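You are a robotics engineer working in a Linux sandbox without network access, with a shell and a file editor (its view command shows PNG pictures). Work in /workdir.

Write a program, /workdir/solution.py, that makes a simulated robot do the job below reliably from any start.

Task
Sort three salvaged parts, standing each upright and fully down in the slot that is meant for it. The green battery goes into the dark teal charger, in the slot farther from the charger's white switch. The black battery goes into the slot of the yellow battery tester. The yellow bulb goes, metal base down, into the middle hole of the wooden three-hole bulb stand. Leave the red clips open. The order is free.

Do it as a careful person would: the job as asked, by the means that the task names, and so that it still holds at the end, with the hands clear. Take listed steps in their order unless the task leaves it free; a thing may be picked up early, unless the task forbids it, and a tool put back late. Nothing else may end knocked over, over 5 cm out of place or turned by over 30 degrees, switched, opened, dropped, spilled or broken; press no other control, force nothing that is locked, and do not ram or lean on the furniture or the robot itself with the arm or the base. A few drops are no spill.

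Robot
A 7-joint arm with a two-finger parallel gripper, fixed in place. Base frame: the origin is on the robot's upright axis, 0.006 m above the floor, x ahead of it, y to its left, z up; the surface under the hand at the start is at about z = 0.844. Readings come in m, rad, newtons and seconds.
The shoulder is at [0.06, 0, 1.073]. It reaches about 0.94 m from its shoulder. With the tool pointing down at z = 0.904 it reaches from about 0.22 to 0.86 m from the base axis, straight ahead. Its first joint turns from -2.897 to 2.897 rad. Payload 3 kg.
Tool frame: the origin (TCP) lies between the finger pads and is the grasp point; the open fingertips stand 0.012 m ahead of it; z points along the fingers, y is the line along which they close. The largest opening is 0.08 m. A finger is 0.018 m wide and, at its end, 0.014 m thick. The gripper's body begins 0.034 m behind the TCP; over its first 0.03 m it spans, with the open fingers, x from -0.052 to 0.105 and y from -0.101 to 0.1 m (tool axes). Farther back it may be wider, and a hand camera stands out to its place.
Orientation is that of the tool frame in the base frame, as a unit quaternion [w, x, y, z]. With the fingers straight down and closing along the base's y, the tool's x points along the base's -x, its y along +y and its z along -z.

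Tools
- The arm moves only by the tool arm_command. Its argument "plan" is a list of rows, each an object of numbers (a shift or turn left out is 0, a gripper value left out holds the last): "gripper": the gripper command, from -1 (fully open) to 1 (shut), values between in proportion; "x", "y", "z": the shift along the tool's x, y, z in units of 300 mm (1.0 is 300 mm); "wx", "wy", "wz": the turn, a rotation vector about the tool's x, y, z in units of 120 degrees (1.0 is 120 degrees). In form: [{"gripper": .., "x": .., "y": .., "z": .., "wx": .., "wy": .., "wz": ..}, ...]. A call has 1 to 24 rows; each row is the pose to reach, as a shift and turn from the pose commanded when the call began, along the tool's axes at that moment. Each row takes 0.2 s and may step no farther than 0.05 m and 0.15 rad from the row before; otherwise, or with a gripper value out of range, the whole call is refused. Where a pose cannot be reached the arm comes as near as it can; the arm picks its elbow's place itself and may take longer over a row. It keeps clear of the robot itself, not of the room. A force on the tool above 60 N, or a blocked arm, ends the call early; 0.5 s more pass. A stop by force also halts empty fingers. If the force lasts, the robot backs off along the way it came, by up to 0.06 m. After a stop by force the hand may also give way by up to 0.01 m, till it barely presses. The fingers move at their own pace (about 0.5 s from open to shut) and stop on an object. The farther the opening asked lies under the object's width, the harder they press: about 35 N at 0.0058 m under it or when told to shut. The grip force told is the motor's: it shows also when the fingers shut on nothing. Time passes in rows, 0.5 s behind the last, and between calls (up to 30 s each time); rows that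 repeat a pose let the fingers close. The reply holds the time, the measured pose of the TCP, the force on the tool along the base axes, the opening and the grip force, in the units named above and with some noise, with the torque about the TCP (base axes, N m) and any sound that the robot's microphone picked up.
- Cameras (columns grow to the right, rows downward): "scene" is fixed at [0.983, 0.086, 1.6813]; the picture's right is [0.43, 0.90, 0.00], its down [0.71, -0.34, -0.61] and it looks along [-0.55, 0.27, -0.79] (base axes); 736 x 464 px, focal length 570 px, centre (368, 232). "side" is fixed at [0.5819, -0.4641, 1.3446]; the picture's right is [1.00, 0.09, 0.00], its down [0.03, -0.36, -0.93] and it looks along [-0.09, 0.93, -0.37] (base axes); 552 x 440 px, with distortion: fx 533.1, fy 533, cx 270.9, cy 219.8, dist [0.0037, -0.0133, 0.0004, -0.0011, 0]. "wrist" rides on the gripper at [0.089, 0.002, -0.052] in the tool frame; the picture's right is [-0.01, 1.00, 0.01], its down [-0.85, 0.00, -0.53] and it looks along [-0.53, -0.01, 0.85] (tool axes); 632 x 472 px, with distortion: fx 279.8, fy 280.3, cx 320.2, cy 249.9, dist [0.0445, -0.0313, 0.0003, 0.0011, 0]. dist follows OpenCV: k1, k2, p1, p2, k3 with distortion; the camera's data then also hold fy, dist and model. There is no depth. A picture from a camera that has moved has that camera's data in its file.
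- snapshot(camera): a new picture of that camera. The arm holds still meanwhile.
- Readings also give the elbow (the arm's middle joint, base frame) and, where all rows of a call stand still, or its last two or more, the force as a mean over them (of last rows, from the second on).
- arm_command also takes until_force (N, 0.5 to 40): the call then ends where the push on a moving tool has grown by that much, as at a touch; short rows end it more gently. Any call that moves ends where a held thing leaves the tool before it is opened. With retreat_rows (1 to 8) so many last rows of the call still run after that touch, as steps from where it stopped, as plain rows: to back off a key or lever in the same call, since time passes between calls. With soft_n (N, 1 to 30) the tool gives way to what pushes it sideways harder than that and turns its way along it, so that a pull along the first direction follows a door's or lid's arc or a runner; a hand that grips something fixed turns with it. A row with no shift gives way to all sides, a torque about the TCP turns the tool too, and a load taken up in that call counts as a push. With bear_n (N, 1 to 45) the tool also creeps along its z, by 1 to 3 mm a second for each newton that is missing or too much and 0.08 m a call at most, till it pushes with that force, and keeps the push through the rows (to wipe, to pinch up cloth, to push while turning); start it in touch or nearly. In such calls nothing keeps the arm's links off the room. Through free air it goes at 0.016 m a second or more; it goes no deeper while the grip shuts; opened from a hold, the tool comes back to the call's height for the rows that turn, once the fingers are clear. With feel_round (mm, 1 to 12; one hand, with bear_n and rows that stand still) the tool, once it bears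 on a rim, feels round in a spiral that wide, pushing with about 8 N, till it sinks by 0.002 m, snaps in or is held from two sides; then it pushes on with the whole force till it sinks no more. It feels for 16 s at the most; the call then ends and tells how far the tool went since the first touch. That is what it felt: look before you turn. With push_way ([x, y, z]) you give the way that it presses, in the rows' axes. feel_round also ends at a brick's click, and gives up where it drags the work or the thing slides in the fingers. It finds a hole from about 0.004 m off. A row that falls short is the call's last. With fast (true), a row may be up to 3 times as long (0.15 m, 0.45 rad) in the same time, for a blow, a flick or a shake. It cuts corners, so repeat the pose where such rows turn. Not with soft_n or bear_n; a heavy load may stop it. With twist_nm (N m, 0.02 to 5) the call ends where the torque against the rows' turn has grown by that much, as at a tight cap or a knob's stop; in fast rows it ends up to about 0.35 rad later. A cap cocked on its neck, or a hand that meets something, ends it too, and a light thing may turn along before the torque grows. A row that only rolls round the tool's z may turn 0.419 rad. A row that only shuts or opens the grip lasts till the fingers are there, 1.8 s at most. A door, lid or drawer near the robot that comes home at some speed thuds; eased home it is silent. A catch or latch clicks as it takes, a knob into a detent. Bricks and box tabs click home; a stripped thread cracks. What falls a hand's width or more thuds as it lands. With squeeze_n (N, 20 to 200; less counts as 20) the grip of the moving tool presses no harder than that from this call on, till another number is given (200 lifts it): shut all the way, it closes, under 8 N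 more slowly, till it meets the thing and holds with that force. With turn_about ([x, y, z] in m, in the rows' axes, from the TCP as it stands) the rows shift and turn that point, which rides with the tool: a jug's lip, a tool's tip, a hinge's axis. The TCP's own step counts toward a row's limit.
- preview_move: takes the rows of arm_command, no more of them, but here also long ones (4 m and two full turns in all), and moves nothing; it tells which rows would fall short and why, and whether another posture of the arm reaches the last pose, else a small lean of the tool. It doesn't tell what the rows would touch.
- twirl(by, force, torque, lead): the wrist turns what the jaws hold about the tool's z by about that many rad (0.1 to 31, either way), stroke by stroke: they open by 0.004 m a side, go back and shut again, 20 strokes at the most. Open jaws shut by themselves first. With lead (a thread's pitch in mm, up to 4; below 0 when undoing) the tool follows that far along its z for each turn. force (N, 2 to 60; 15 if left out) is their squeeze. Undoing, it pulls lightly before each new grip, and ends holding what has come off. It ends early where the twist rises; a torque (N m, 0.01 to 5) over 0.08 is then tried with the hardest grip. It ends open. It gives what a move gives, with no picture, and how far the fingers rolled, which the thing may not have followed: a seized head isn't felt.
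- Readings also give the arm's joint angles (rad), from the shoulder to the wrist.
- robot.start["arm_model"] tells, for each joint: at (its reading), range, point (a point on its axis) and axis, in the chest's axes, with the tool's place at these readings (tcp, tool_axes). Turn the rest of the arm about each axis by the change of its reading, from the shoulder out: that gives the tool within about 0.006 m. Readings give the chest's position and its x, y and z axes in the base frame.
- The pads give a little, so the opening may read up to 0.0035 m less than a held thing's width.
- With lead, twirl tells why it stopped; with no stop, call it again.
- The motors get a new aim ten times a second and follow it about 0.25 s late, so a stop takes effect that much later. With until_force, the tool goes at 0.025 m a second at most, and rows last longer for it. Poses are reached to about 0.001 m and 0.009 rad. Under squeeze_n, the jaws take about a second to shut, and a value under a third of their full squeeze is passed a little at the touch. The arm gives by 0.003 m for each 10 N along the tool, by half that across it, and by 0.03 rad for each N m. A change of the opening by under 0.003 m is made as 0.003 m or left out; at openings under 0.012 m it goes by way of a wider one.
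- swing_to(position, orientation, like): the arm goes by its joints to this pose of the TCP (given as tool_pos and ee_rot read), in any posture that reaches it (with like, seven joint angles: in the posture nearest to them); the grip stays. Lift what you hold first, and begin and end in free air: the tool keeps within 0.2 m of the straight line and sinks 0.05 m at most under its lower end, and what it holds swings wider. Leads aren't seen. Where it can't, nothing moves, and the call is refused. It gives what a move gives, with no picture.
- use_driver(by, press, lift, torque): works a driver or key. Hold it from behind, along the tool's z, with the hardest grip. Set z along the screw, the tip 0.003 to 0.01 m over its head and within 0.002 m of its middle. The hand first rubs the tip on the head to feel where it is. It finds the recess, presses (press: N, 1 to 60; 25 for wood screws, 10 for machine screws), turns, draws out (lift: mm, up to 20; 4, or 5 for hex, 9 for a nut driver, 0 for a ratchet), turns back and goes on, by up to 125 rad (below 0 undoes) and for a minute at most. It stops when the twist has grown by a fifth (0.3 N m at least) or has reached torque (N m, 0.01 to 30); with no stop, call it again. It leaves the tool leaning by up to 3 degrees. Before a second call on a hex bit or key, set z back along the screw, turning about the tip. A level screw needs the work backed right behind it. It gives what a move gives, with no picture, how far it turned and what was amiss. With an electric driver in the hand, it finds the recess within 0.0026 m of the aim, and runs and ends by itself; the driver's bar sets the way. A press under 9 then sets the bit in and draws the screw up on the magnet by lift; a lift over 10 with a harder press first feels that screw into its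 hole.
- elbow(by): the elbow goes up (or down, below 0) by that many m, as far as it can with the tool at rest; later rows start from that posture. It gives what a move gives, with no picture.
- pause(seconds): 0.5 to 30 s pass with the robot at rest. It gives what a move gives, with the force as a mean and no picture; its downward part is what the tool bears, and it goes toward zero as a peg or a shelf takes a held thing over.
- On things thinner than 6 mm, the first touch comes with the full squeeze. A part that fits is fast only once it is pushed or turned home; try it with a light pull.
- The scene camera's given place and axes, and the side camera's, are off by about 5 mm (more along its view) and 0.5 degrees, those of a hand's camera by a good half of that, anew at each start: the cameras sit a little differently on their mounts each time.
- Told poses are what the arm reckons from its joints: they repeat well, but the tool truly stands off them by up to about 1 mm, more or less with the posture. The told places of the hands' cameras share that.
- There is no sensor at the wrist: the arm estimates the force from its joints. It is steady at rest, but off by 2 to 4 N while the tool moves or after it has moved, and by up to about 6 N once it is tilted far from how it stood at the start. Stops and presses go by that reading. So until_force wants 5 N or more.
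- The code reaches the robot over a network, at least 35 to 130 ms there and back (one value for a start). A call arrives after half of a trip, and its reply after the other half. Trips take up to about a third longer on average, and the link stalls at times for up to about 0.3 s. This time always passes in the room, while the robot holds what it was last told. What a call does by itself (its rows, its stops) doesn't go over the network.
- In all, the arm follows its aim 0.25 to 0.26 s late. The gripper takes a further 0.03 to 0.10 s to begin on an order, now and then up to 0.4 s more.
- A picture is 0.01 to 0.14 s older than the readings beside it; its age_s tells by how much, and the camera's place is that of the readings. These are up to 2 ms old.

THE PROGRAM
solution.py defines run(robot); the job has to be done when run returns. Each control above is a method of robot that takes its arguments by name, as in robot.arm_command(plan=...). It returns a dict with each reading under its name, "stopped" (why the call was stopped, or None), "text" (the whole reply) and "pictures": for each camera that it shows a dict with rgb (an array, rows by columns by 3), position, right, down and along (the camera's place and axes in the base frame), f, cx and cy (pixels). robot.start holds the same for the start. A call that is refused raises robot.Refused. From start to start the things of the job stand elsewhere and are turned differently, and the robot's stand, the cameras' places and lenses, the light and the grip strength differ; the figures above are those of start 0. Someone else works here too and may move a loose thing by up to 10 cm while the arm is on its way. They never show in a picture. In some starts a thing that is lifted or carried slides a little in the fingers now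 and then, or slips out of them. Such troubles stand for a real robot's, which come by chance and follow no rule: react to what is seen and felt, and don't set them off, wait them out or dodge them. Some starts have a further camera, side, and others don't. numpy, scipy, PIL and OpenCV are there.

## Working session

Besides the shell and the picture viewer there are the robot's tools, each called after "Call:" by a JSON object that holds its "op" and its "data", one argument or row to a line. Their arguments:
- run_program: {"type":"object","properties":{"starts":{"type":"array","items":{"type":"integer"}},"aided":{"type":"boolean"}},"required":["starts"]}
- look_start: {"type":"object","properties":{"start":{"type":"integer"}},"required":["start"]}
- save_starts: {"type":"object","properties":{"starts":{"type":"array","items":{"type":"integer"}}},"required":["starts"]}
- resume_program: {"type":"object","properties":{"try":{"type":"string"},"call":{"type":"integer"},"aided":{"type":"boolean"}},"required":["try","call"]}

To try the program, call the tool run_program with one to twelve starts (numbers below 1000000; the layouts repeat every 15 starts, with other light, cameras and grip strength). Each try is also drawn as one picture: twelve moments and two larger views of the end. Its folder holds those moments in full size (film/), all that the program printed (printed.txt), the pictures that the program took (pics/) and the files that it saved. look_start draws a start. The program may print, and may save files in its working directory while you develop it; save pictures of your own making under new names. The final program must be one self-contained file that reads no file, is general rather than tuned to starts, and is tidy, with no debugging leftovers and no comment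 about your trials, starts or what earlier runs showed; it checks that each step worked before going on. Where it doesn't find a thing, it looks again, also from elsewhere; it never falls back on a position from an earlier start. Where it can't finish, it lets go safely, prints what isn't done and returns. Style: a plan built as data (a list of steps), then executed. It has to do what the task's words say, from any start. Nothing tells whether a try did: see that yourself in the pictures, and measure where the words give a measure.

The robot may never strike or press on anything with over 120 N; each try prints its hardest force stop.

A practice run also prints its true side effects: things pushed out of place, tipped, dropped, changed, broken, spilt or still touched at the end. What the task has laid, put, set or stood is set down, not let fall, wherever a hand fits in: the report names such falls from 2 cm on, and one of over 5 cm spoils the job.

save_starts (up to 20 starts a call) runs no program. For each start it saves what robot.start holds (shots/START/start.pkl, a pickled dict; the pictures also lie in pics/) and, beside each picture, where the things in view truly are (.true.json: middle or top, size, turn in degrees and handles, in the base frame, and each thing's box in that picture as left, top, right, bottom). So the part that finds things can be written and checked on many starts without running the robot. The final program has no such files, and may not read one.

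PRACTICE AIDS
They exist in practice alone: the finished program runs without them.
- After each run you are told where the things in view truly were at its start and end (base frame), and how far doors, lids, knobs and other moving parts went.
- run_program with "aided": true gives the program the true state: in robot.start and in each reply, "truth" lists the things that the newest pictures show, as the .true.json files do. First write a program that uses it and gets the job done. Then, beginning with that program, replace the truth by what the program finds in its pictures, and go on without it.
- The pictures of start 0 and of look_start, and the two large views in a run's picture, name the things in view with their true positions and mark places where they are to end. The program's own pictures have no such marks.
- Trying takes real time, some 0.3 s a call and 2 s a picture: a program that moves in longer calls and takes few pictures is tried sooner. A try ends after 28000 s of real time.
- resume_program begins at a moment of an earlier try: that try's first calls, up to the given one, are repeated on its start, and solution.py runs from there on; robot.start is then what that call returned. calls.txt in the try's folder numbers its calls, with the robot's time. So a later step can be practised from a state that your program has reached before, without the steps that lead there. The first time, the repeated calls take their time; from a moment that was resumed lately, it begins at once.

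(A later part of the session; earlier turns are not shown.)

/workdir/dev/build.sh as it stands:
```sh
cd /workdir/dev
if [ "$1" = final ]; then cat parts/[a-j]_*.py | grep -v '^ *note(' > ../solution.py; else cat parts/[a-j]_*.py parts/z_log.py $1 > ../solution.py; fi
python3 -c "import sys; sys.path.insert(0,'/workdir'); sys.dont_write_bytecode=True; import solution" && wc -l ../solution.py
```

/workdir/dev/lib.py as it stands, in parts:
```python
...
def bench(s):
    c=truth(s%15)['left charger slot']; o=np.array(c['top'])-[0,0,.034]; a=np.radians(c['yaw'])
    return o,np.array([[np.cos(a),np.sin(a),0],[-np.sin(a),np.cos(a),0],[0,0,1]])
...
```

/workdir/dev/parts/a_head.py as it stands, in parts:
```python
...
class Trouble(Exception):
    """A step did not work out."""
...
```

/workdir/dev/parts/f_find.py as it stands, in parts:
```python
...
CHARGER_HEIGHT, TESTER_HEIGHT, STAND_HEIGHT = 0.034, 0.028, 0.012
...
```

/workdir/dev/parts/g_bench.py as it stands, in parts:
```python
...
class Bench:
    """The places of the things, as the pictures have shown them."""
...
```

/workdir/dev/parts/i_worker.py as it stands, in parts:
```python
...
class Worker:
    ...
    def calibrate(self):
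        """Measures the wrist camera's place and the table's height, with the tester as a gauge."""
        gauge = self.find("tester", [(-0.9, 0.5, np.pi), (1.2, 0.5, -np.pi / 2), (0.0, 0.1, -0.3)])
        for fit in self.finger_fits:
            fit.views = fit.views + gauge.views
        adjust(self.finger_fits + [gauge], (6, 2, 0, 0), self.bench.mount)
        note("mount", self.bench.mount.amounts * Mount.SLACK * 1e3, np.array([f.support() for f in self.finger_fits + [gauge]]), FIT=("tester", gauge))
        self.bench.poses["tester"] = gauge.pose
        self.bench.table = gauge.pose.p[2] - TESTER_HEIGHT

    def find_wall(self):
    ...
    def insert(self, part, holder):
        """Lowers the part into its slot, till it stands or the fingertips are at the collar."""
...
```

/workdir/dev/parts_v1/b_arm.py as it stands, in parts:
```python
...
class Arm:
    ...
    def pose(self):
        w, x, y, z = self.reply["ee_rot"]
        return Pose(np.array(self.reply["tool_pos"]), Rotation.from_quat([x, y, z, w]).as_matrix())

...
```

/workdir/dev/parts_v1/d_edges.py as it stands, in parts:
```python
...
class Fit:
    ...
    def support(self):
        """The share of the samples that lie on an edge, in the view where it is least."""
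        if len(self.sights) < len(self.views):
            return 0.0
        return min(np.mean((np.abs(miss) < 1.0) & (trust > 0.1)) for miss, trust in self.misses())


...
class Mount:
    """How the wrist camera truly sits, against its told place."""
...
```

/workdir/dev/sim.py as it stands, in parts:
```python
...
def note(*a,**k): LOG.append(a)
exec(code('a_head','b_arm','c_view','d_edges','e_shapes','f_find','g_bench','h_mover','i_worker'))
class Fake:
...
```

```bash
cd /workdir/dev; cat parts/e_shapes* parts/f_find*
```

```text
# ---------------------------------------------------------------- what the things are like
# A holder's origin is the floor of the slot that is to be filled, with y toward its back.
# A part's origin lies on its axis, in the battery's cap or the bulb's globe, with z toward its top.

COLLAR_HEIGHT = 0.0218
BATTERY_RADIUS, BATTERY_FOOT, BATTERY_CAP, BATTERY_TOP, BATTERY_NUB = 0.00685, -0.042, -0.0048, 0.0062, 0.0085
GLOBE_RADIUS, BULB_FOOT = 0.0298, -0.076
BULB_PROFILE = np.array([(-70.3, 12.6), (-49.3, 13.2), (-30.7, 16.3), (-13.4, 27.1),
                         (1.9, 29.9), (20.2, 24.9), (28.4, 14.1), (30.0, 0.0)]) / 1000
HOLE_SPACING = 0.066
# Along the charger: the slot to be filled lies at 0, then comes the other slot, then the white switch.
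OTHER_SLOT = 0.04
REDDER = unit(np.array([1.0, 0.0, -1.0]))


def finger_edges(side, eye, view):
    """The dark pad of one finger, in the tool frame."""
    front, rear, tip, heel = 0.0089, -0.00835, 0.0094, -0.0057
    edges = np.vstack([
        straight_edge((front, 0.0093, heel), (front, 0.0093, tip), (0, 1, 0), LIGHTER, 10),
        straight_edge((front, 0.002, tip), (front, 0.0093, tip), (0, 0, 1), LIGHTER, 8),
        straight_edge((rear, 0.0083, heel), (front, 0.0083, heel), (0, 1, 0), LIGHTER, 10),
        straight_edge((rear, 0.001, heel), (rear, 0.0083, heel), (-1, 0, 0), LIGHTER, 8),
        straight_edge((front, 0.0142, heel), (front, 0.0142, tip), (0, 1, 0), ANY, 8)])
    edges[:, 1] += view.opening / 2
    edges[:, [1, 4, 7]] *= side
    return edges


def collar_sides(radius, eye, change):
    slanted = np.hypot(*eye[:2]) > 0.35 * eye[2]
    return outline_edges(np.linspace(0.004, 0.018, 5 if slanted else 0), radius, 0, eye, change)


def collar_edges(x, inner, outer, eye, change):
    edges = np.vstack([ring_edges(COLLAR_HEIGHT * UP, inner, LIGHTER), ring_edges(COLLAR_HEIGHT * UP, outer, change),
                       collar_sides(outer, eye - [x, 0, 0], change)])
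    edges[:, 0] += x
    return edges


def charger_edges(eye, view):
    display = rectangle_edges(-0.0147, 0.0606, -0.0581, -0.0339, 0.0004, DARKER, gap=0.003)
    return np.vstack([display] + [collar_edges(x, 0.0093, 0.0116, eye, ANY) for x in (0, OTHER_SLOT)])


def tester_edges(eye, view):
    radius = 0.0115
    top, foot = ring_edges(COLLAR_HEIGHT * UP, radius, REDDER), ring_edges(0 * UP, radius, REDDER)
    near = facing(foot, eye)
    display = rectangle_edges(-0.0311, 0.0311, -0.053, -0.0269, 0.0004, REDDER)
    return np.vstack([display, top[~near], foot[near], collar_sides(radius, eye, REDDER)])


def stand_edges(eye, view):
    board = [straight_edge((-0.09, y, -0.001), (0.09, y, -0.001), (0, np.sign(y), 0), ANY, 24) for y in (0.0373, -0.0373)]
    return np.vstack(board + [collar_edges(0, 0.0154, 0.0179, eye, DARKER)])


def tray_edges(eye, view):
    return rectangle_edges(-0.1, 0.1, -0.065, 0.065, 0, REDDER, gap=0.008)


def battery_edges(eye, view):
    foot, cap, top = (ring_edges(height * UP, BATTERY_RADIUS, ANY) for height in (BATTERY_FOOT, BATTERY_CAP, BATTERY_TOP))
    near = facing(foot, eye)
    sides = outline_edges(np.linspace(BATTERY_FOOT + 0.003, BATTERY_TOP - 0.002, 16), BATTERY_RADIUS, 0, eye)
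    return np.vstack([sides, top[near | (eye[2] > BATTERY_TOP)], cap[near], foot[near | (eye[2] < BATTERY_FOOT)]])


def bulb_edges(eye, view):
    seam = ring_edges(BULB_PROFILE[1, 0] * UP, BULB_PROFILE[1, 1], -REDDER, 40)
    seam = seam[facing(seam, eye) & ~behind_spheres(eye, seam[:, :3], BULB_BODY[-2:])]
    seam[:, 6:9] = -UP
    return np.vstack([lathe_edges(BULB_PROFILE, eye), seam])


def clear_of_collar(part, eye, view):
    """The edges of a part that show while it stands in a collar."""
    edges = THINGS[part].edges(eye, view)
    return edges[edges[:, 2] > PARTS[part].foot + 0.028]


def clip_body(x):
    return np.vstack([slab([x - 0.004, 0.0185, 0], [0.008, 0, 0], [0, 0, 0.053], 0.0045, 0.006),
                      slab([x - 0.004, 0.0185, 0.053], [0.008, 0, 0], [0, 0.006, 0.031], 0.0045, 0.006)])


BATTERY_BODY = beads((BATTERY_FOOT + 0.006) * UP, 0.002 * UP, 0.008, 0.007)
BULB_BODY = np.vstack([beads((BULB_FOOT + 0.012) * UP, -0.03 * UP, 0.016, 0.01), [0, 0, -0.012, 0.028], [0, 0, 0, 0.0305]])
CHARGER_BODY = np.vstack([clip_body(0), clip_body(OTHER_SLOT),
                          slab([-0.025, -0.065, -0.012], [0.14, 0, 0], [0, 0.09, 0], 0.01, 0.016)])
TESTER_BODY = np.vstack([clip_body(0), slab([-0.037, -0.09, -0.012], [0.074, 0, 0], [0, 0.11, 0], 0.01, 0.016)])
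STAND_BODY = np.vstack([BULB_BODY + [x, 0, -BULB_FOOT, 0] for x in (HOLE_SPACING, -HOLE_SPACING)]
                       + [slab([-0.095, -0.033, -0.008], [0.19, 0, 0], [0, 0.066, 0], 0.005, 0.016)])
RED_BOX_BODY = np.vstack([slab([-0.04, -0.033, z], [0.08, 0, 0], [0, 0.066, 0], 0.012, 0.015) for z in (0.002, -0.03)])
TRAY_RIM = np.array([(*edge[:3], 0.003) for edge in rectangle_edges(-0.098, 0.098, -0.063, 0.063, -0.003, ANY)])
# The charger stands with its back to the wall, under the front of a hanging cabinet.
WALL_BODY = np.vstack([slab([-0.3, 0.17, 0], [1.1, 0, 0], [0, 0, 0.28], 0.03, 0.045),
                       slab([-0.1, 0.05, 0.305], [0.8, 0, 0], [0, 0, 0.36], 0.028, 0.03),
                       slab([-0.1, 0.09, 0.305], [0.8, 0, 0], [0, 0.04, 0], 0.028, 0.04)])


# ---------------------------------------------------------------- finding things roughly

WOOD = (190, 145, 85)
# What a box-like thing looks like from above: patches (left, right, front, back in mm; colour),
# the first of which holds the rest.
CHARGER_TOP = [(-28, 118, -68, 28, (48, 66, 73)), (-15, 61, -58, -34, (140, 150, 130)),
               (86, 104, -22, 6, (195, 193, 185)), (-8, 8, -8, 8, (32, 40, 44)), (32, 48, -8, 8, (32, 40, 44))]
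TESTER_TOP = [(-41, 41, -94, 22, (190, 140, 35)), (-31, 31, -53, -27, (150, 158, 132)),
              (-25, 25, -46, -34, (115, 122, 104)), (-15, 15, -85, -67, (72, 68, 62)), (-12, 12, -12, 14, (48, 42, 36))]
RED_BOX_TOP = [(-62, 62, -54, 54, (160, 130, 90)), (-46, 46, -38, 38, (140, 28, 22))]
TRAY_TOP = [(-118, 118, -83, 83, (170, 132, 84)), (-100, 100, -65, 65, (108, 108, 104))]
# Heights over the table.
CHARGER_HEIGHT, TESTER_HEIGHT, STAND_HEIGHT = 0.034, 0.028, 0.012
RED_BOX_HEIGHT, LAMP_HEIGHT, TRAY_HEIGHT = 0.06, 0.04, 0.02
Spot = namedtuple("Spot", "score pose")


def tones(rgb):
    """Lightness, redness and yellowness as logarithms, so that light and colour cast only add."""
    red, green, blue = np.moveaxis(np.log(np.maximum(rgb, 0) + np.float32(14)), -1, 0)
    return np.stack([(red + green) / 2, red - green, (red + green) / 2 - blue], axis=-1).astype(np.float32)


def greyness(tone):
    return ramp(np.hypot(tone[..., 1] - 0.03, tone[..., 2] - 0.08), 0.35, 0.2)


def tones_at(view, points):
    """The tones at a table of points, and whether the view shows each."""
    pixels = view.project(points)
    seen = view.shows(pixels, 1)
    if view.tool:
        seen[seen] = ~behind_hand(view.camera.p, points[seen], view.tool, view.opening)
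    return tones(view.colours(pixels)), seen


def level_grid(centre, reach, cell, height):
    steps = np.arange(-round(reach / cell), round(reach / cell) + 1) * cell
    x, y = np.meshgrid(centre[0] + steps, centre[1] + steps)
    return np.stack([x, y, np.full(x.shape, height)], axis=-1)


def wood_tone(view, table):
    """The usual tone of the table top in this view."""
    plan, seen = tones_at(view, level_grid(view.camera.p, 1.2, 0.02, table))
    plan = plan[seen & (plan[..., 2] > 0.3) & (plan[..., 1] > 0) & (plan[..., 1] < plan[..., 2])]
    return np.median(plan, axis=0) if len(plan) > 10 else tones(np.array(WOOD))


def best_apart(places, scores, spacing, axes=np.eye(3), count=8):
    """The best few of the places that lie apart from each other."""
    spots = []
    while len(spots) < count and scores.max(initial=0) > 0.1:
        best = np.argmax(scores)
        spots.append(Spot(scores[best], Pose(places[best], axes)))
        scores = scores * (apart(places, places[best]) >= spacing)
    return spots


def best_spots(places, score, *how):
    scores = [score(places[k:k + 4000, None]) for k in range(0, len(places), 4000)]
    return best_apart(places, np.concatenate([np.zeros(0)] + scores), *how)


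def spot_top(patches, height, view, table, centre, reach):
    """Where the top of a box-like thing matches the view best."""
    cell = 0.004 if reach > 0.3 else 0.002
    left, right, front, back = patches[0][:4]
    paint = np.zeros((back - front, right - left, 3), np.float32)
    for x0, x1, y0, y1, colour in patches:
        paint[y0 - front:y1 - front, x0 - left:x1 - left] = colour
    size = round((right - left) / 1000 / cell), round((back - front) / 1000 / cell)
    pattern = tones(cv2.resize(cv2.GaussianBlur(paint, (0, 0), 2), size, interpolation=cv2.INTER_AREA))
    pattern -= pattern.mean(axis=(0, 1))
    own_spread = 3 * np.mean(pattern ** 2)

    grid = level_grid(centre, reach + 0.12, cell, table + height)
    plan, seen = tones_at(view, grid)
    if seen.sum() < size[0] * size[1]:
        return []
    plan[~seen] = np.median(plan[seen], axis=0)
    plan = cv2.GaussianBlur(np.dstack([plan, seen.astype(np.float32)]), (0, 0), 0.002 / cell)
    hull = cv2.convexHull(np.argwhere(seen)[:, ::-1].astype(np.float32))[:, 0]

    def window_mean(image):
        return cv2.blur(image, size, anchor=(0, 0))[:image.shape[0] - size[1] + 1, :image.shape[1] - size[0] + 1]

    def squared(image):
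        return np.einsum("ijk,ijk->ij", image, image)

    def match(yaw):
        axes = turn(UP * yaw)
        flat = axes[:2, :2]
        corner = flat @ (hull @ flat).min(axis=0)
        extent = np.maximum(np.ptp(hull @ flat, axis=0).astype(int), size)
        turned = cv2.warpAffine(plan, np.column_stack([flat, corner]), extent.tolist(),
                                flags=cv2.INTER_LINEAR | cv2.WARP_INVERSE_MAP)
        image, means = np.ascontiguousarray(turned[..., :3]), window_mean(turned)
        spread = np.maximum(window_mean(squared(image)) - squared(means[..., :3]), 0.4 * own_spread)
        score = cv2.matchTemplate(image, pattern, cv2.TM_CCORR) / (size[0] * size[1])
        score = score / np.sqrt(own_spread * spread) * (means[..., 3] > 0.8)
        row, column = np.unravel_index(np.argmax(score), score.shape)
        origin = grid[0, 0, :2] + cell * (corner + flat @ [column - 0.5, row - 0.5]) - flat @ [left, front] / 1000
        return Spot(score[row, column], Pose(np.r_[origin, table + height], axes))

    best = Spot(0, Pose(centre, np.eye(3)))
    for turns in (np.arange(-180, 180, 8), np.arange(-4, 5)):
        best = max(map(match, bearing(best.pose.R[:, 0]) + np.radians(turns)), key=lambda spot: spot.score)
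    return [Spot(ramp(best.score, 0.35, 0.85), best.pose)]


def spot_globes(yellow, height, view, table, centre, reach):
    """Round outlines of a bulb's size that are yellow, or else white or grey, inside."""
    wood = wood_tone(view, table)
    angles = np.arange(20)[:, None] * np.pi / 10

    def likeness(tone):
        if yellow:
            return ramp(tone[..., 2] - wood[2], 0.0, 0.2) * ramp(tone[..., 1] - 0.35 * tone[..., 2], 0.2, 0.05)
        return greyness(tone) * ramp(tone[..., 0] - wood[0], -0.8, -0.5)

    def score(middle):
        ahead = unit(middle - view.camera.p)
        across = unit(np.cross(ahead, view.camera.R[:, 1]))
        around = GLOBE_RADIUS * (np.cos(angles) * across + np.sin(angles) * np.cross(ahead, across))
        inner, seen = tones_at(view, middle + 0.8 * around)
        core, outer = (tones(view.colours(view.project(middle + k * around))) for k in (0.35, 1.2))
        contrast = ramp(np.linalg.norm((inner - outer) * [0.5, 1, 1], axis=2), 0.05, 0.3)
        even = ramp(np.linalg.norm((inner - np.median(inner, axis=1)[:, None]) * [0.4, 1, 0.6], axis=2), 0.35, 0.15)
        return np.mean(contrast * even * likeness(inner) * seen, axis=1) * ramp(likeness(core).mean(axis=1), 0.2, 0.7)

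    grid = level_grid(centre, reach, 0.004, table + height)
    tone, seen = tones_at(view, grid)
    return best_spots(grid[seen & (likeness(tone) > 0.2)], score, 0.04)


def slack_of(pose):
    """How far a part may be shifted and turned from a rough pose."""
    return [0.008, 0.008, 0.003, 0, 0, 0] if upright(pose) else [0.003, 0.003, 0.005, 0.06, 0.06, 0]


def with_outline(part, spots, view):
    """Moves spots onto the part's outline in the view, and weighs them by how much of it is there."""
    for spot in spots:
        fit = Fit(THINGS[part].edges, spot.pose, slack_of(spot.pose), [view])
        adjust([fit], (6, 2, 0))
        yield Spot(np.sqrt(spot.score) * ramp(fit.support(), 0.3, 0.8), fit.pose)


def spot_bulb(view, *where, lying=False):
    """The yellow bulb, in the lamp's socket or in the stand, or else lying on the table."""
    if lying:
        axes = [unit(heading(angle) + 0.24 * UP) for angle in np.radians(np.arange(0, 360, 12))]
        spots = [Spot(spot.score, Pose(spot.pose.p, least_turn(UP, axis)))
                 for spot in spot_globes(True, GLOBE_RADIUS, view, *where)[:3] for axis in axes]
    else:
        spots = [spot for floor in (LAMP_HEIGHT, STAND_HEIGHT) for spot in spot_globes(True, floor - BULB_FOOT, view, *where)]
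    return list(with_outline("yellow bulb", spots, view))


def spot_stand(*where):
    """The stand's middle hole lies halfway between the two pale bulbs in it."""
    spots = []
    for a, b in itertools.combinations(spot_globes(False, STAND_HEIGHT - BULB_FOOT, *where), 2):
        spacing = ramp(abs(apart(a.pose.p, b.pose.p) - 2 * HOLE_SPACING), 0.03, 0.012)
        pose = Pose((a.pose.p + b.pose.p) / 2 + BULB_FOOT * UP, turn(UP * bearing(a.pose.p - b.pose.p)))
        spots.append(Spot(a.score * b.score * spacing, pose))
    return spots


def spot_battery(green, view, table, centre, reach, lying=False):
    """Green, or else black, rods of a battery's size with a silver end."""
    wood = wood_tone(view, table)

    def depth_of_colour(tone):
        return -2.5 * tone[..., 1] if green else wood[0] - tone[..., 0]

    def likeness(tone):
        if green:
            return ramp(tone[..., 1], -0.03, -0.15) * ramp(tone[..., 2], -0.12, 0.0)
        return ramp(tone[..., 1], -0.17, -0.08) * greyness(tone) * ramp(depth_of_colour(tone), 0.1, 0.5)

    def score(axis, origin):
        side = unit(np.cross(axis, view.camera.p - origin))
        front = origin + 0.006 * np.cross(side, axis)
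        rows = front + np.linspace(BATTERY_FOOT + 0.004, BATTERY_CAP - 0.004, 6)[:, None] * axis
        across = np.array([tones(view.colours(view.project(rows + k * side)))
                           for k in (-0.0105, -0.005, -0.0025, 0.0, 0.0025, 0.005, 0.0105)])
        depth = depth_of_colour(across)
        sleeve = np.minimum(depth[1:3].max(axis=0), depth[4:6].max(axis=0)) / 2 + depth[1:6].max(axis=0) / 2
        narrow = ramp(sleeve - np.maximum(depth[0], depth[6]), 0.05, 0.6).mean(axis=1)
        ends, seen = tones_at(view, front + np.array([[-0.002], [0.001], [0.004], [BATTERY_FOOT - 0.007]]) * axis)
        paler = ramp(np.median(sleeve, axis=1)[:, None] - depth_of_colour(ends), 0.05, 0.6)
        silver = np.mean(greyness(ends[:, :3]) * paler[:, :3], axis=1)
        return narrow * likeness(across[1:6].mean(axis=(0, 2))) * silver * (0.6 + 0.4 * paler[:, 3]) * seen.all(axis=1)

    grid = level_grid(centre, reach, 0.003 if reach > 0.3 else 0.002, table + (0.011 if lying else 0.025))
    tone, shown = tones_at(view, grid)
    ridge = cv2.morphologyEx(depth_of_colour(tone).astype(np.float32), cv2.MORPH_TOPHAT, np.ones((11, 11)))
    middles = grid[ndimage.binary_dilation(shown & (likeness(tone) > 0.3) & (ridge > 0.25), iterations=2)]
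    axes = [heading(angle) for angle in np.radians(np.arange(0, 360, 12))] if lying else [UP]
    spots = [spot for axis in axes for spot in best_spots(middles + 0.02 * axis, partial(score, axis), 0.009, least_turn(UP, axis), 16)]
    return list(with_outline("black battery", sorted(spots, key=lambda spot: -spot.score)[:30], view))


def tones_along(fit, low, high):
    """For each view, the tone of a part between two heights on its axis."""
    axis, seen = fit.pose.R[:, 2], []
    for view in fit.views:
        side = unit(np.cross(axis, view.camera.p - fit.pose.p))
        front = fit.pose.p + 0.006 * np.cross(side, axis) + np.linspace(low, high, 9)[:, None] * axis
        seen.append(np.median(tones_at(view, front + np.linspace(-0.004, 0.004, 5)[:, None, None] * side)[0], axis=(0, 1)))
    return np.array(seen)


def has_colour(part, fit):
    """Tells a part from things of the same shape but of another colour, and a lying battery's cap from its foot."""
    if PARTS[part] is BULB:
        return tones_along(fit, -0.01, 0.01)[:, 2].min() > 0.4
    green = tones_along(fit, -0.036, -0.009)[:, 1].min() < -0.16
    lighter, redder, _ = np.mean(tones_along(fit, -0.003, 0.004) - tones_along(fit, -0.04, -0.033), axis=0)
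    note("colour", part, tones_along(fit, -0.036, -0.009).min(0), round(lighter, 2), round(redder, 2))
    return green == (part == "green battery") and (upright(fit.pose) or (redder if green else lighter) > 0)


# edges, body and spot tell what a thing is like; middle is where to look at, from that distance.
Thing = namedtuple("Thing", "edges body spot middle distance")
THINGS = {
    "charger": Thing(charger_edges, CHARGER_BODY, partial(spot_top, CHARGER_TOP, CHARGER_HEIGHT), (0.03, -0.02, 0.01), 0.2),
    "tester": Thing(tester_edges, TESTER_BODY, partial(spot_top, TESTER_TOP, TESTER_HEIGHT), (0, -0.025, 0.01), 0.19),
    "bulb stand": Thing(stand_edges, STAND_BODY, spot_stand, (0, 0, 0.02), 0.25),
    "red box": Thing(None, RED_BOX_BODY, partial(spot_top, RED_BOX_TOP, RED_BOX_HEIGHT), (0, 0, 0), 0.25),
    "tray": Thing(tray_edges, NO_SPHERES, partial(spot_top, TRAY_TOP, TRAY_HEIGHT), (0, 0, 0), 0.22),
    "green battery": Thing(battery_edges, BATTERY_BODY, partial(spot_battery, True), (0, 0, -0.01), 0.17),
    "black battery": Thing(battery_edges, BATTERY_BODY, partial(spot_battery, False), (0, 0, -0.01), 0.17),
    "yellow bulb": Thing(bulb_edges, BULB_BODY, spot_bulb, (0, 0, 0), 0.19),
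}

# A grip round a lying part: where along and beside its axis, the hand's yaw against that axis, how far the closing
# fingers have to turn the part, the hand's pitch, and its opening.
LowGrip = namedtuple("LowGrip", "along aside yaw skew pitch opening")
# How a part is handled. waist: the height on its axis by which it is held; in_hand: that point in the tool frame;
# play: how loosely it sits there; slips: how it may have slid along its axis and turned about its x and y;
# stand_offs: shifts from the slot at which the camera sees both; grips: the hand's pitch, its roll and its yaw
# against the holder's back, in degrees; fetching and turning: grips by which it is moved and stood up when it lies.
Part = namedtuple("Part", "foot top width opening squeeze push waist in_hand play slips stand_offs grips fetching turning")
BATTERY = Part(BATTERY_FOOT, BATTERY_NUB, width=0.014, opening=0.036, squeeze=200, push=45, waist=-0.005, in_hand=(0.002, 0, 0),
               play=(0.001, 0.0003, 0.004, 0.003, 0.04, 0),
               slips=list(itertools.product((0, 0.012, 0.016, 0.008, 0.02, 0.004, 0.024, 0.028, -0.004), [0], (0, -0.06, 0.06))),
               stand_offs=[(-0.055, 0, 0.05), (-0.03, 0.045, 0.05), (-0.03, -0.045, 0.05), (0, 0.06, 0.06), (0, -0.06, 0.06)],
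               grips=[(pitch, 0, 0) for pitch in range(10, 47, 3)],
               fetching=[LowGrip(along, 0, yaw, skew, pitch, 0.023 + 0.026 * abs(skew))
                         for along, yaw, skew, pitch in itertools.product(
                             (-0.017, -0.002, -0.033), (0, np.pi), (0, -0.3, 0.3, -0.6, 0.6), (0, 0.25, 0.5))]
               + [LowGrip(-0.017, aside, yaw, 0, pitch, 0.059)
                  for aside, yaw, pitch in itertools.product((0, -0.005, 0.005), (-np.pi / 2, np.pi / 2), (0, 0.25, 0.5))],
               turning=[LowGrip(-0.001, 0, 0, 0, pitch, 0.024) for pitch in (-0.31, -0.26)])
BULB = Part(BULB_FOOT, GLOBE_RADIUS, width=0.06, opening=0.08, squeeze=25, push=15, waist=0.0, in_hand=(0, 0, 0.003),
            play=(0.003, 0.003, 0.004, 0.06, 0.07, 0),
            slips=list(itertools.product((0, 0.005), (0, -0.1, 0.1, -0.2, 0.2, -0.3, 0.3), (0, -0.12, 0.12))),
            stand_offs=[(0, 0, 0.12)],
            grips=[(0, side * roll, -side * 90) for side in (1, -1) for roll in range(10, 38, 3)],
            fetching=[LowGrip(0, 0, yaw, 0, pitch, 0.076)
                      for yaw, pitch in itertools.product((0, -0.6, 0.6, np.pi, -2.5, 2.5), (0, 0.3, 0.6))],
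            turning=[LowGrip(0, 0, 0, 0, -0.4, 0.076)])
PARTS = {"green battery": BATTERY, "black battery": BATTERY, "yellow bulb": BULB}
```

```bash
cd /workdir/dev; cat parts/g_bench* parts/h_mover* parts/j_plan* parts/z_log*; cat ed.py; cat tests/topple.py
```

```text
# ---------------------------------------------------------------- what is known of the bench

class Bench:
    """The places of the things, as the pictures have shown them."""

    ENOUGH_SUPPORT = 0.5
    NEAR, FARTHEST = 0.13, 0.98

    def __init__(self):
        self.table = 0.85
        self.poses = {}
        self.may_lie = set()
        self.wall = NO_SPHERES
        self.mount = Mount()

    def bodies(self, without=None):
        return np.vstack([NO_SPHERES] + [placed(THINGS[name].body, pose)
                                         for name, pose in self.poses.items() if name != without])

    def room(self, without=None, raised=0.0, more=NO_SPHERES):
        return Room(np.vstack([self.bodies(without), self.wall, more]), self.table + raised)

    def screens(self, name):
        """The tall things that may hide the named one."""
        spheres = self.bodies(name if name in PARTS else None)
        return spheres[spheres[:, 2] > self.table + 0.03]

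    def possible(self, name, pose):
        """Tells whether a thing can be there: in reach, off the wall and, if a part, off the charger and the tester."""
        holders = [placed(THINGS[holder].body, self.poses[holder])
                   for holder in ("charger", "tester") if name in PARTS and holder in self.poses]
        return (np.hypot(*pose.p[:2]) < self.FARTHEST and apart(self.wall[:, :3], pose.p).min(initial=1) > 0.06
                and all(apart(body[:, :2], pose.p[:2]).min() > 0.014 for body in holders))

    def candidates(self, name, views, centre, reach):
        """Rough places of a thing, those first on which the views agree best."""
        spots = [THINGS[name].spot(view, self.table, centre, reach) for view in views]
        if name in self.may_lie:
            spots = [found + THINGS[name].spot(view, self.table, centre, reach, lying=True) for found, view in zip(spots, views)]
        ranked = []
        for spot in itertools.chain(*spots):
            if spot.score > 0.05 and self.possible(name, spot.pose):
                votes = [max((other.score * np.exp(-(apart(other.pose.p, spot.pose.p) / 0.022) ** 2)
                              for other in others if other.pose.R[:, 2] @ spot.pose.R[:, 2] > 0.9), default=0)
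                         for others in spots]
                ranked.append(Spot(sum(votes) - 0.8 * max(votes) + 0.1 * spot.score, spot.pose))
        best = []
        for spot in sorted(ranked, key=lambda spot: -spot.score):
            if spot.score > 0.1 and all(apart(spot.pose.p, other.pose.p) > 0.1 * reach for other in best):
                best.append(spot)
        note("candidates", name, len(views), [(round(float(s.score), 2), s.pose.p) for s in best[:3]])
        return [spot.pose for spot in best[:3]]

    def measure(self, name, views, guess, reaches=(14, 5, 2, 0, 0)):
        """Fits a thing to the views; None where it is not there."""
        edges, slack = THINGS[name].edges, slack_of(guess) if name in PARTS else [0.006, 0.006, 0.006, 0, 0, 0.1]
        if name in PARTS and upright(guess) and guess.p[2] + PARTS[name].foot > self.table + 0.009:
            edges = partial(clear_of_collar, name)
        fit = Fit(edges, guess, slack, views, self.screens(name), weight=0.6)
        adjust([fit], reaches)
        note("measure", name, len(views), fit.pose.p, "moved", ((fit.pose.p - guess.p) * 1e3).round(1), "support %.2f" % fit.support(), "" if upright(guess) else fit.pose.R[:, 2], FIT=(name, fit))
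        return fit if fit.support() > self.ENOUGH_SUPPORT else None

    def locate(self, name, views, guess):
        """Notes the place, near the guess, at which a thing fits the views best."""
        fits = [self.measure(name, views, place) for place in [guess] + self.candidates(name, views, guess.p, self.NEAR)]
        best = max((fit for fit in fits if fit and (name not in PARTS or has_colour(name, fit))), key=Fit.support, default=None)
        if best:
            self.poses[name] = best.pose
        return best

    def bare_places(self, views, near):
        """A few places on the table with nothing but wood round them, the roomiest and nearest first."""
        grid = level_grid(near, 0.3, 0.01, self.table)
        wood, shown = np.zeros((2, *grid.shape[:2]))
        for view in views:
            tone, seen = tones_at(view, grid)
            shown += seen
            wood += seen & (np.linalg.norm((tone - wood_tone(view, self.table)) * [0.4, 1.5, 1], axis=2) < 0.25)
        room = 0.01 * ndimage.distance_transform_edt(np.pad((wood > 0.7 * shown) & (shown > 1), 1))[1:-1, 1:-1]
        good = (room > 0.045) & (apart(grid, near) < 0.18)
        return [spot.pose.p for spot in best_apart(grid[good], 10 * room[good] - apart(grid[good], near), 0.03)]


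# ---------------------------------------------------------------- getting about and looking

class Mover:
    """Takes the hand about the bench, clear of everything, and points its camera."""

    OVER_CLUTTER = 0.05
    LONGEST_SWING = np.array([0.6, 0.6, 0.6, 0.8, 0.6, 0.8, 1.0])

    def __init__(self, robot, bench):
        self.robot, self.bench, self.arm = robot, bench, Arm(robot)
        self.kinematics = self.arm.kinematics
        self.load, self.trail = NO_SPHERES, []
        self.camera = compose(invert(self.arm.pose), View(robot.start["pictures"]["wrist"]).camera)

    def outward(self, point):
        return bearing(point - self.kinematics.shoulder)

    def snap(self):
        picture = self.robot.snapshot(camera="wrist")["pictures"]["wrist"]
        return self.bench.mount.add(View(picture, self.arm.pose, self.arm.opening, placed(self.load, self.arm.pose)))

    def snap_scene(self):
        return View(self.robot.snapshot(camera="scene")["pictures"]["scene"])

    def gap(self, room, joints):
        pose = self.kinematics.forward(joints)[0]
        return min(room.hand_gap(pose, self.arm.opening), room.links_gap(self.kinematics, joints),
                   room.spheres_gap(placed(self.load, pose)))

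    def raised(self, joints):
        """A posture near this one with the hand high over the table and away from the wall."""
        pose = self.kinematics.forward(joints)[0]
        too_far = max(np.hypot(*(pose.p - self.kinematics.shoulder)[:2]) - 0.7, 0)
        too_low = max(self.bench.table + 0.22 - pose.p[2], 0)
        higher = self.kinematics.inverse(shifted(pose, too_low * UP - too_far * heading(self.outward(pose.p))), joints)
        return joints if higher is None else higher

    def ways_out(self, joints):
        """Postures that lead, one after the other, from this one up into the free air near the robot."""
        higher = self.raised(joints)
        folded = np.array([self.outward(self.kinematics.forward(joints)[0].p), -0.1, 0.0, 2.05, 0.0, 1.15, joints[6]])
        return [higher, self.raised((higher + folded) / 2), folded]

    def route(self, goal, refused):
        """A short chain of postures to the goal that keeps clear and has no refused leg; it may begin by going back."""
        room, start = self.bench.room(raised=self.OVER_CLUTTER), self.arm.joints
        ends = [(self.kinematics.forward(joints)[0].p, self.gap(room, joints)) for joints in (start, goal)]

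        def clear(joints):
            at = self.kinematics.forward(joints)[0].p
            wanted = min([0.035] + [gap - 0.005 + 0.1 * apart(at, end) for end, gap in ends])
            return self.gap(room, joints) >= wanted

        def passable(a, b):
            between = np.linspace(a, b, 2 + int(np.abs(b - a).max() / 0.04))
            return not any(np.allclose([a, b], leg, atol=0.1) for leg in refused) and all(map(clear, between))

        for retraced in range(min(len(self.trail), 3) + 1):
            way_back = [start] + self.trail[::-1][:retraced]
            vias = self.ways_out(way_back[-1]) + self.ways_out(goal)[::-1]
            chains = [[*way_back, *chosen, goal] for count in range(len(vias) + 1) for chosen in itertools.combinations(vias, count)]
            chains.sort(key=lambda chain: np.linalg.norm(np.diff(chain, axis=0), axis=1).sum() + 0.2 * len(chain))
            for chain in chains:
                if all(map(passable, chain, chain[1:])):
                    return chain
        raise NoWay("there is no free way for the arm")

    def travel(self, goal, joints=None):
        """Swings the arm to the goal, by another route wherever the robot refuses a leg."""
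        joints = self.kinematics.posture(goal) if joints is None else joints
        if joints is None:
            raise NoWay("a place is out of the arm's reach")
        refused = []
        while len(refused) < 6:
            chain = self.route(joints, refused)
            try:
                for leg in zip(chain, chain[1:]):
                    self.swing(*leg, goal if leg[1] is joints else self.kinematics.forward(leg[1])[0])
                note("travel", len(chain) - 1, self.arm.joints.round(2), "off", np.abs(self.arm.joints - joints).max().round(2))
                return
            except NoWay:
                refused.append(leg)
        raise NoWay("the robot refuses every way")

    def swing(self, start, end, goal):
        """Goes along one leg in short swings, since on long ones the robot may choose a way of its own."""
        count = int(np.abs((end - start) / self.LONGEST_SWING).max())
        for joints in np.linspace(start, end, count + 2)[1:-1]:
            self.check(self.arm.swing(self.kinematics.forward(joints)[0], joints))
        self.check(self.arm.swing(goal, end))
        self.trail.append(start)

    def line(self, goal, **options):
        self.check(self.arm.line(goal, **options))

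    def check(self, stopped):
        if len(self.load) and self.arm.opening < self.load[:, 3].max():
            raise PartLost("it slipped out of the fingers")
        if stopped:
            raise Trouble(f"a move ended early ({stopped})")
        if apart(self.arm.pose.p, self.arm.aim.p) > 0.005:
            raise Trouble("the arm did not get to where it was sent")

    def viewpoints(self, name, target, side, slant, yaw):
        """Poses of the hand from which its camera sees the target, with how far each is from the one asked."""
        out, screens = self.outward(target), self.bench.screens(name) + [0, 0, 0, 0.008]
        lowest = -0.15 if self.load[:, 3].max(initial=0) > 0.02 else 0.08
        leans = np.array(list(itertools.product(np.arange(-6, 6) * np.pi / 6, np.arange(-1, 5) * 0.2, (-0.3, 0, 0.3))))
        all_axes = [hand_axes(out + yaw + turned, pitch, roll) for turned, pitch, roll in leans]
        for farther, steeper, aside in itertools.product((0, 0.25, 0.6), (0, 0.35), (0, -0.35, 0.5, 1.0, 1.5)):
            ahead, angle = heading(out + side + np.copysign(1, side) * aside), slant * (1 - steeper)
            sight = np.sin(angle) * ahead - np.cos(angle) * UP
            eye = target - THINGS[name].distance * (1 + farther) * sight
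            if behind_spheres(eye, (target - 0.03 * sight)[None], screens)[0]:
                continue
            for lean, axes in zip(leans, all_axes):
                x, y, z = sight @ axes @ self.camera.R
                if abs(x) < 0.55 * z and -0.42 * z < y < lowest * z:
                    cost = 2 * farther + 2 * steeper + 0.4 * abs(aside) + 0.6 * np.abs(lean).sum() + np.hypot(x, y + 0.2)
                    yield cost, Pose(eye - axes @ self.camera.p, axes)

    def look(self, name, pose, side, slant, yaw=-0.6):
        """Takes a picture of a thing; side and yaw are the sight's and the hand's angles against the way out."""
        room = self.bench.room(raised=self.OVER_CLUTTER)
        options = self.viewpoints(name, pose.p + pose.R @ THINGS[name].middle, side, slant, yaw)
        least, best = np.inf, None
        for cost, hand in sorted(options, key=lambda option: option[0]):
            if cost > least - 0.2:
                break
            joints = self.kinematics.posture(hand) if room.hand_gap(hand, self.arm.opening) > 0.025 else None
            if joints is not None and cost + 4 * self.kinematics.strain(joints) < least and self.gap(room, joints) > 0.025:
                least, best = cost + 4 * self.kinematics.strain(joints), (hand, joints)
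        if not best:
            raise NoWay(f"there is no place from which to see the {name}")
        note("look", name, side, round(least, 2))
        self.travel(*best)
        return self.snap()

    def overview(self, angle, pitch):
        """Takes a wide picture of the bench, looking outward from high over its near side."""
        place = self.kinematics.shoulder * [1, 1, 0] + 0.42 * heading(angle) + (self.bench.table + 0.3) * UP
        self.travel(Pose(place, hand_axes(angle + np.pi, pitch)))
        return self.snap()


# ---------------------------------------------------------------- the plan

Step = namedtuple("Step", "goal action arguments fallback")
SORTING = [("yellow bulb", "bulb stand"), ("black battery", "tester"), ("green battery", "charger")]
# Each action, and the action from which to go on when it fails.
PREPARING = [(Worker.survey, Worker.survey),
             (Worker.calibrate, Worker.survey),
             (Worker.find_wall, Worker.survey)]
HANDLING = [(Worker.clear_hand, Worker.clear_hand),
            (Worker.find_holder, Worker.clear_hand),
            (Worker.find_part, Worker.clear_hand),
            (Worker.stand_up, Worker.clear_hand),
            (Worker.choose_grip, Worker.clear_hand),
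            (Worker.grasp, Worker.clear_hand),
            (Worker.lift, Worker.clear_hand),
            (Worker.carry, Worker.carry),
            (Worker.insert, Worker.carry),
            (Worker.release, Worker.inspect),
            (Worker.inspect, Worker.inspect)]
ATTEMPTS = 6


def build_plan():
    plan = [Step("surveying the bench", action, (), fallback) for action, fallback in PREPARING]
    for part, holder in SORTING:
        plan += [Step(f"standing the {part} in the {holder}", action, (part, holder), fallback)
                 for action, fallback in HANDLING]
    return plan + [Step("taking the hand away", Worker.withdraw, (), Worker.withdraw)]


def run(robot):
    worker, plan = Worker(robot), build_plan()
    index, failures = 0, Counter()
    while index < len(plan):
        step = plan[index]
        try:
            note("STEP", step.action.__name__, step.arguments)
            step.action(worker, *step.arguments)
            index += 1
        except Trouble as trouble:
            note("TROUBLE", trouble, SNAP=())
            failures[step.goal] += 1
            own = {other.action: k for k, other in enumerate(plan) if other.goal == step.goal}
            if failures[step.goal] < ATTEMPTS:
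                print(f"Trying again: {step.goal}, as {trouble}.")
                index = own[Worker.clear_hand if isinstance(trouble, PartLost) else step.fallback]
            else:
                print(f"Not done: {step.goal}, as {trouble}.")
                worker.give_up()
                index = max(own.values()) + 1


import pickle, time, traceback
np.set_printoptions(precision=3, suppress=True, linewidth=200, legacy="1.25")
_run = run
_NAMES = {"tray": "battery tray", "charger": "left charger slot", "tester": "battery tester slot", "bulb stand": "middle bulb stand hole",
          "green battery": "rechargeable battery", "black battery": "alkaline battery", "yellow bulb": "light bulb"}


class _Spy:
    def __init__(self, robot):
        self._r = robot; self.start = robot.start; self.Refused = robot.Refused; self.log = [("start", {}, robot.start)]; self.truth = []; self.t = time.process_time()
    def __getattr__(self, name):
        def call(**kw):
            cpu = time.process_time() - self.t
            try: r = getattr(self._r, name)(**kw)
            except self.Refused as e:
                note("REFUSED", e, [l for l in self.log if "tool_pos" in l[2]][-1][2]["joint angles"], np.round(kw.get("like", 0), 2)); raise
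            if "tool_pos" in r:
                last = [l for l in self.log if "tool_pos" in l[2]][-1][2]; self.t = time.process_time()
                extra = r["time_s"] - last["time_s"] - min(cpu, 30) - 1.05 - 1.25 * np.abs(np.subtract(r["joint angles"], last["joint angles"])).max()
                r["extra"] = extra
                if "leant" in r["text"] or "sound" in r["text"]: note("HEARD", [l for l in r["text"].split("\n") if "leant" in l or "sound" in l])
            self.log.append((name, kw, r))
            if name == "snapshot": self.truth = r.get("truth", [])
            return r
        return call


def _true(name, near):
    c = [(np.array(t.get("centre") or t["top"]), t) for t in _spy.truth if t["name"] == _NAMES[name]]
    return min(c, key=lambda c: apart(c[0], near)) if c else (None, None)


_lines, _fits = [], []
def note(*a, FIT=None, SNAP=None):
    a = list(a)
    if FIT:
        name, fit = FIT; P = fit.pose_in(fit.views[-1])
        c = P.p + P.R[:, 2] * (-.023 if name == "yellow bulb" else -.0168 if name in PARTS else 0)
        t, raw = _true(name, c)
        if t is not None: a += ["ERR", ((c - t) * 1e3).round(1)]
        for v, pts, nrm, found, trust in fit.sights:
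            Q = fit.pose_in(v); u = v.project(pts @ Q.R.T + Q.p)
            k = next(i for i, l in enumerate(_spy.log) for p in l[2].get("pictures", {}).values() if p["rgb"].shape == v.rgb.shape and np.array_equal(p["rgb"][::40], v.rgb[::40]))
            _fits.append((len(_spy.log) - 1, name, k, u, (np.abs((u * nrm).sum(1) - found) < 1.0) & (trust > .1)))
    if SNAP is not None and "truth" in _spy.start:
        _spy.snapshot(camera="wrist")
        if SNAP:
            (p, raw), (h, _) = (_true(n, [l for l in _spy.log if "tool_pos" in l[2]][-1][2]["tool_pos"]) for n in SNAP)
            if p is not None and h is not None: a += ["TRUE OFFSET", ((p - h) * 1e3).round(), "tilt", raw["tilt"]]
    _lines.append("[%d] " % (len(_spy.log) - 1) + " ".join(str(x) for x in a))


def run(robot):
    global _spy
    _spy = _Spy(robot)
    t = time.process_time()
    try:
        _run(_spy)
    except Exception as e:
        _lines.append(traceback.format_exc()); print("CRASH", repr(e))
    finally:
        for n, kw, r in _spy.log:
            for p in r.get("pictures", {}).values():
                p["rgb"] = cv2.imencode(".png", p["rgb"])[1]
        pickle.dump(_spy.log, open("log.pkl", "wb"))
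        pickle.dump(_fits, open("fits.pkl", "wb"))
        open("notes.txt", "w").write("\n".join(_lines) + "\ncpu %.1f\n" % (time.process_time() - t))
def sub(f,*pairs):
    s=open(f'parts/{f}.py').read()
    for a,b in zip(pairs[::2],pairs[1::2]):
        assert a in s,(f,a); s=s.replace(a,b)
    open(f'parts/{f}.py','w').write(s)
def span(f,a,b,new):
    s=open(f'parts/{f}.py').read(); i=s.index(a); j=s.index(b,i) if b else len(s); open(f'parts/{f}.py','w').write(s[:i]+new+s[j:])

# practice only: lays each battery over in the tray once, to exercise the recovery
SORTING[:] = SORTING[1:]
_lift, _done = Worker.lift, set()
def lift(self, part, holder):
    if part in _done: return _lift(self, part, holder)
    _done.add(part)
    rng = np.random.default_rng(int(abs(self.pick.p[0]) * 1e6))
    self.mover.line(shifted(self.pick, 0.008 * UP), step=0.008)
    best = None
    for _ in range(30):
        T = turn(0.45 * heading(rng.uniform(0, 6.28)))
        goal = Pose(self.arm.aim.p, T @ self.arm.aim.R)
        j = self.kinematics.inverse(goal, self.arm.joints)
        if j is not None and np.abs(j - self.arm.joints).max() < 0.9 and self.mover.gap(self.bench.room(), j) > 0.003: break
    self.arm.line(goal)
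    self.arm.fingers(0.03); self.back_out(0.04); self.arm.fingers(0)
    self.mover.check(None)
HANDLING[:] = [(lift if a is _lift else a, b) for a, b in HANDLING]
```

```bash
cd /workdir/dev; cat > /tmp/e.py <<'EOF'
import sys; sys.path.insert(0,'.'); from ed import *
sub('g_bench',
'''        self.mount = Mount()
''','''        self.mount, self.calibrated = Mount(), False
''',
'''        return fit if fit.support() > self.ENOUGH_SUPPORT else None''',
'''        return fit if fit.support() > (self.ENOUGH_SUPPORT if self.calibrated else self.ROUGH_SUPPORT) else None''',
'''    ENOUGH_SUPPORT = 0.5
''','''    ENOUGH_SUPPORT, ROUGH_SUPPORT = 0.5, 0.12
''')
sub('i_worker',
'''        self.bench.poses["tester"] = gauge.pose
        self.bench.table = gauge.pose.p[2] - TESTER_HEIGHT
''','''        if gauge.support() < Bench.ENOUGH_SUPPORT:
            raise Trouble("the pictures of the tester do not agree")
        self.bench.poses["tester"] = gauge.pose
        self.bench.table, self.bench.calibrated = gauge.pose.p[2] - TESTER_HEIGHT, True
''')
EOF
python3 - < /tmp/e.py; sh build.sh
```

```text
1681 ../solution.py
```

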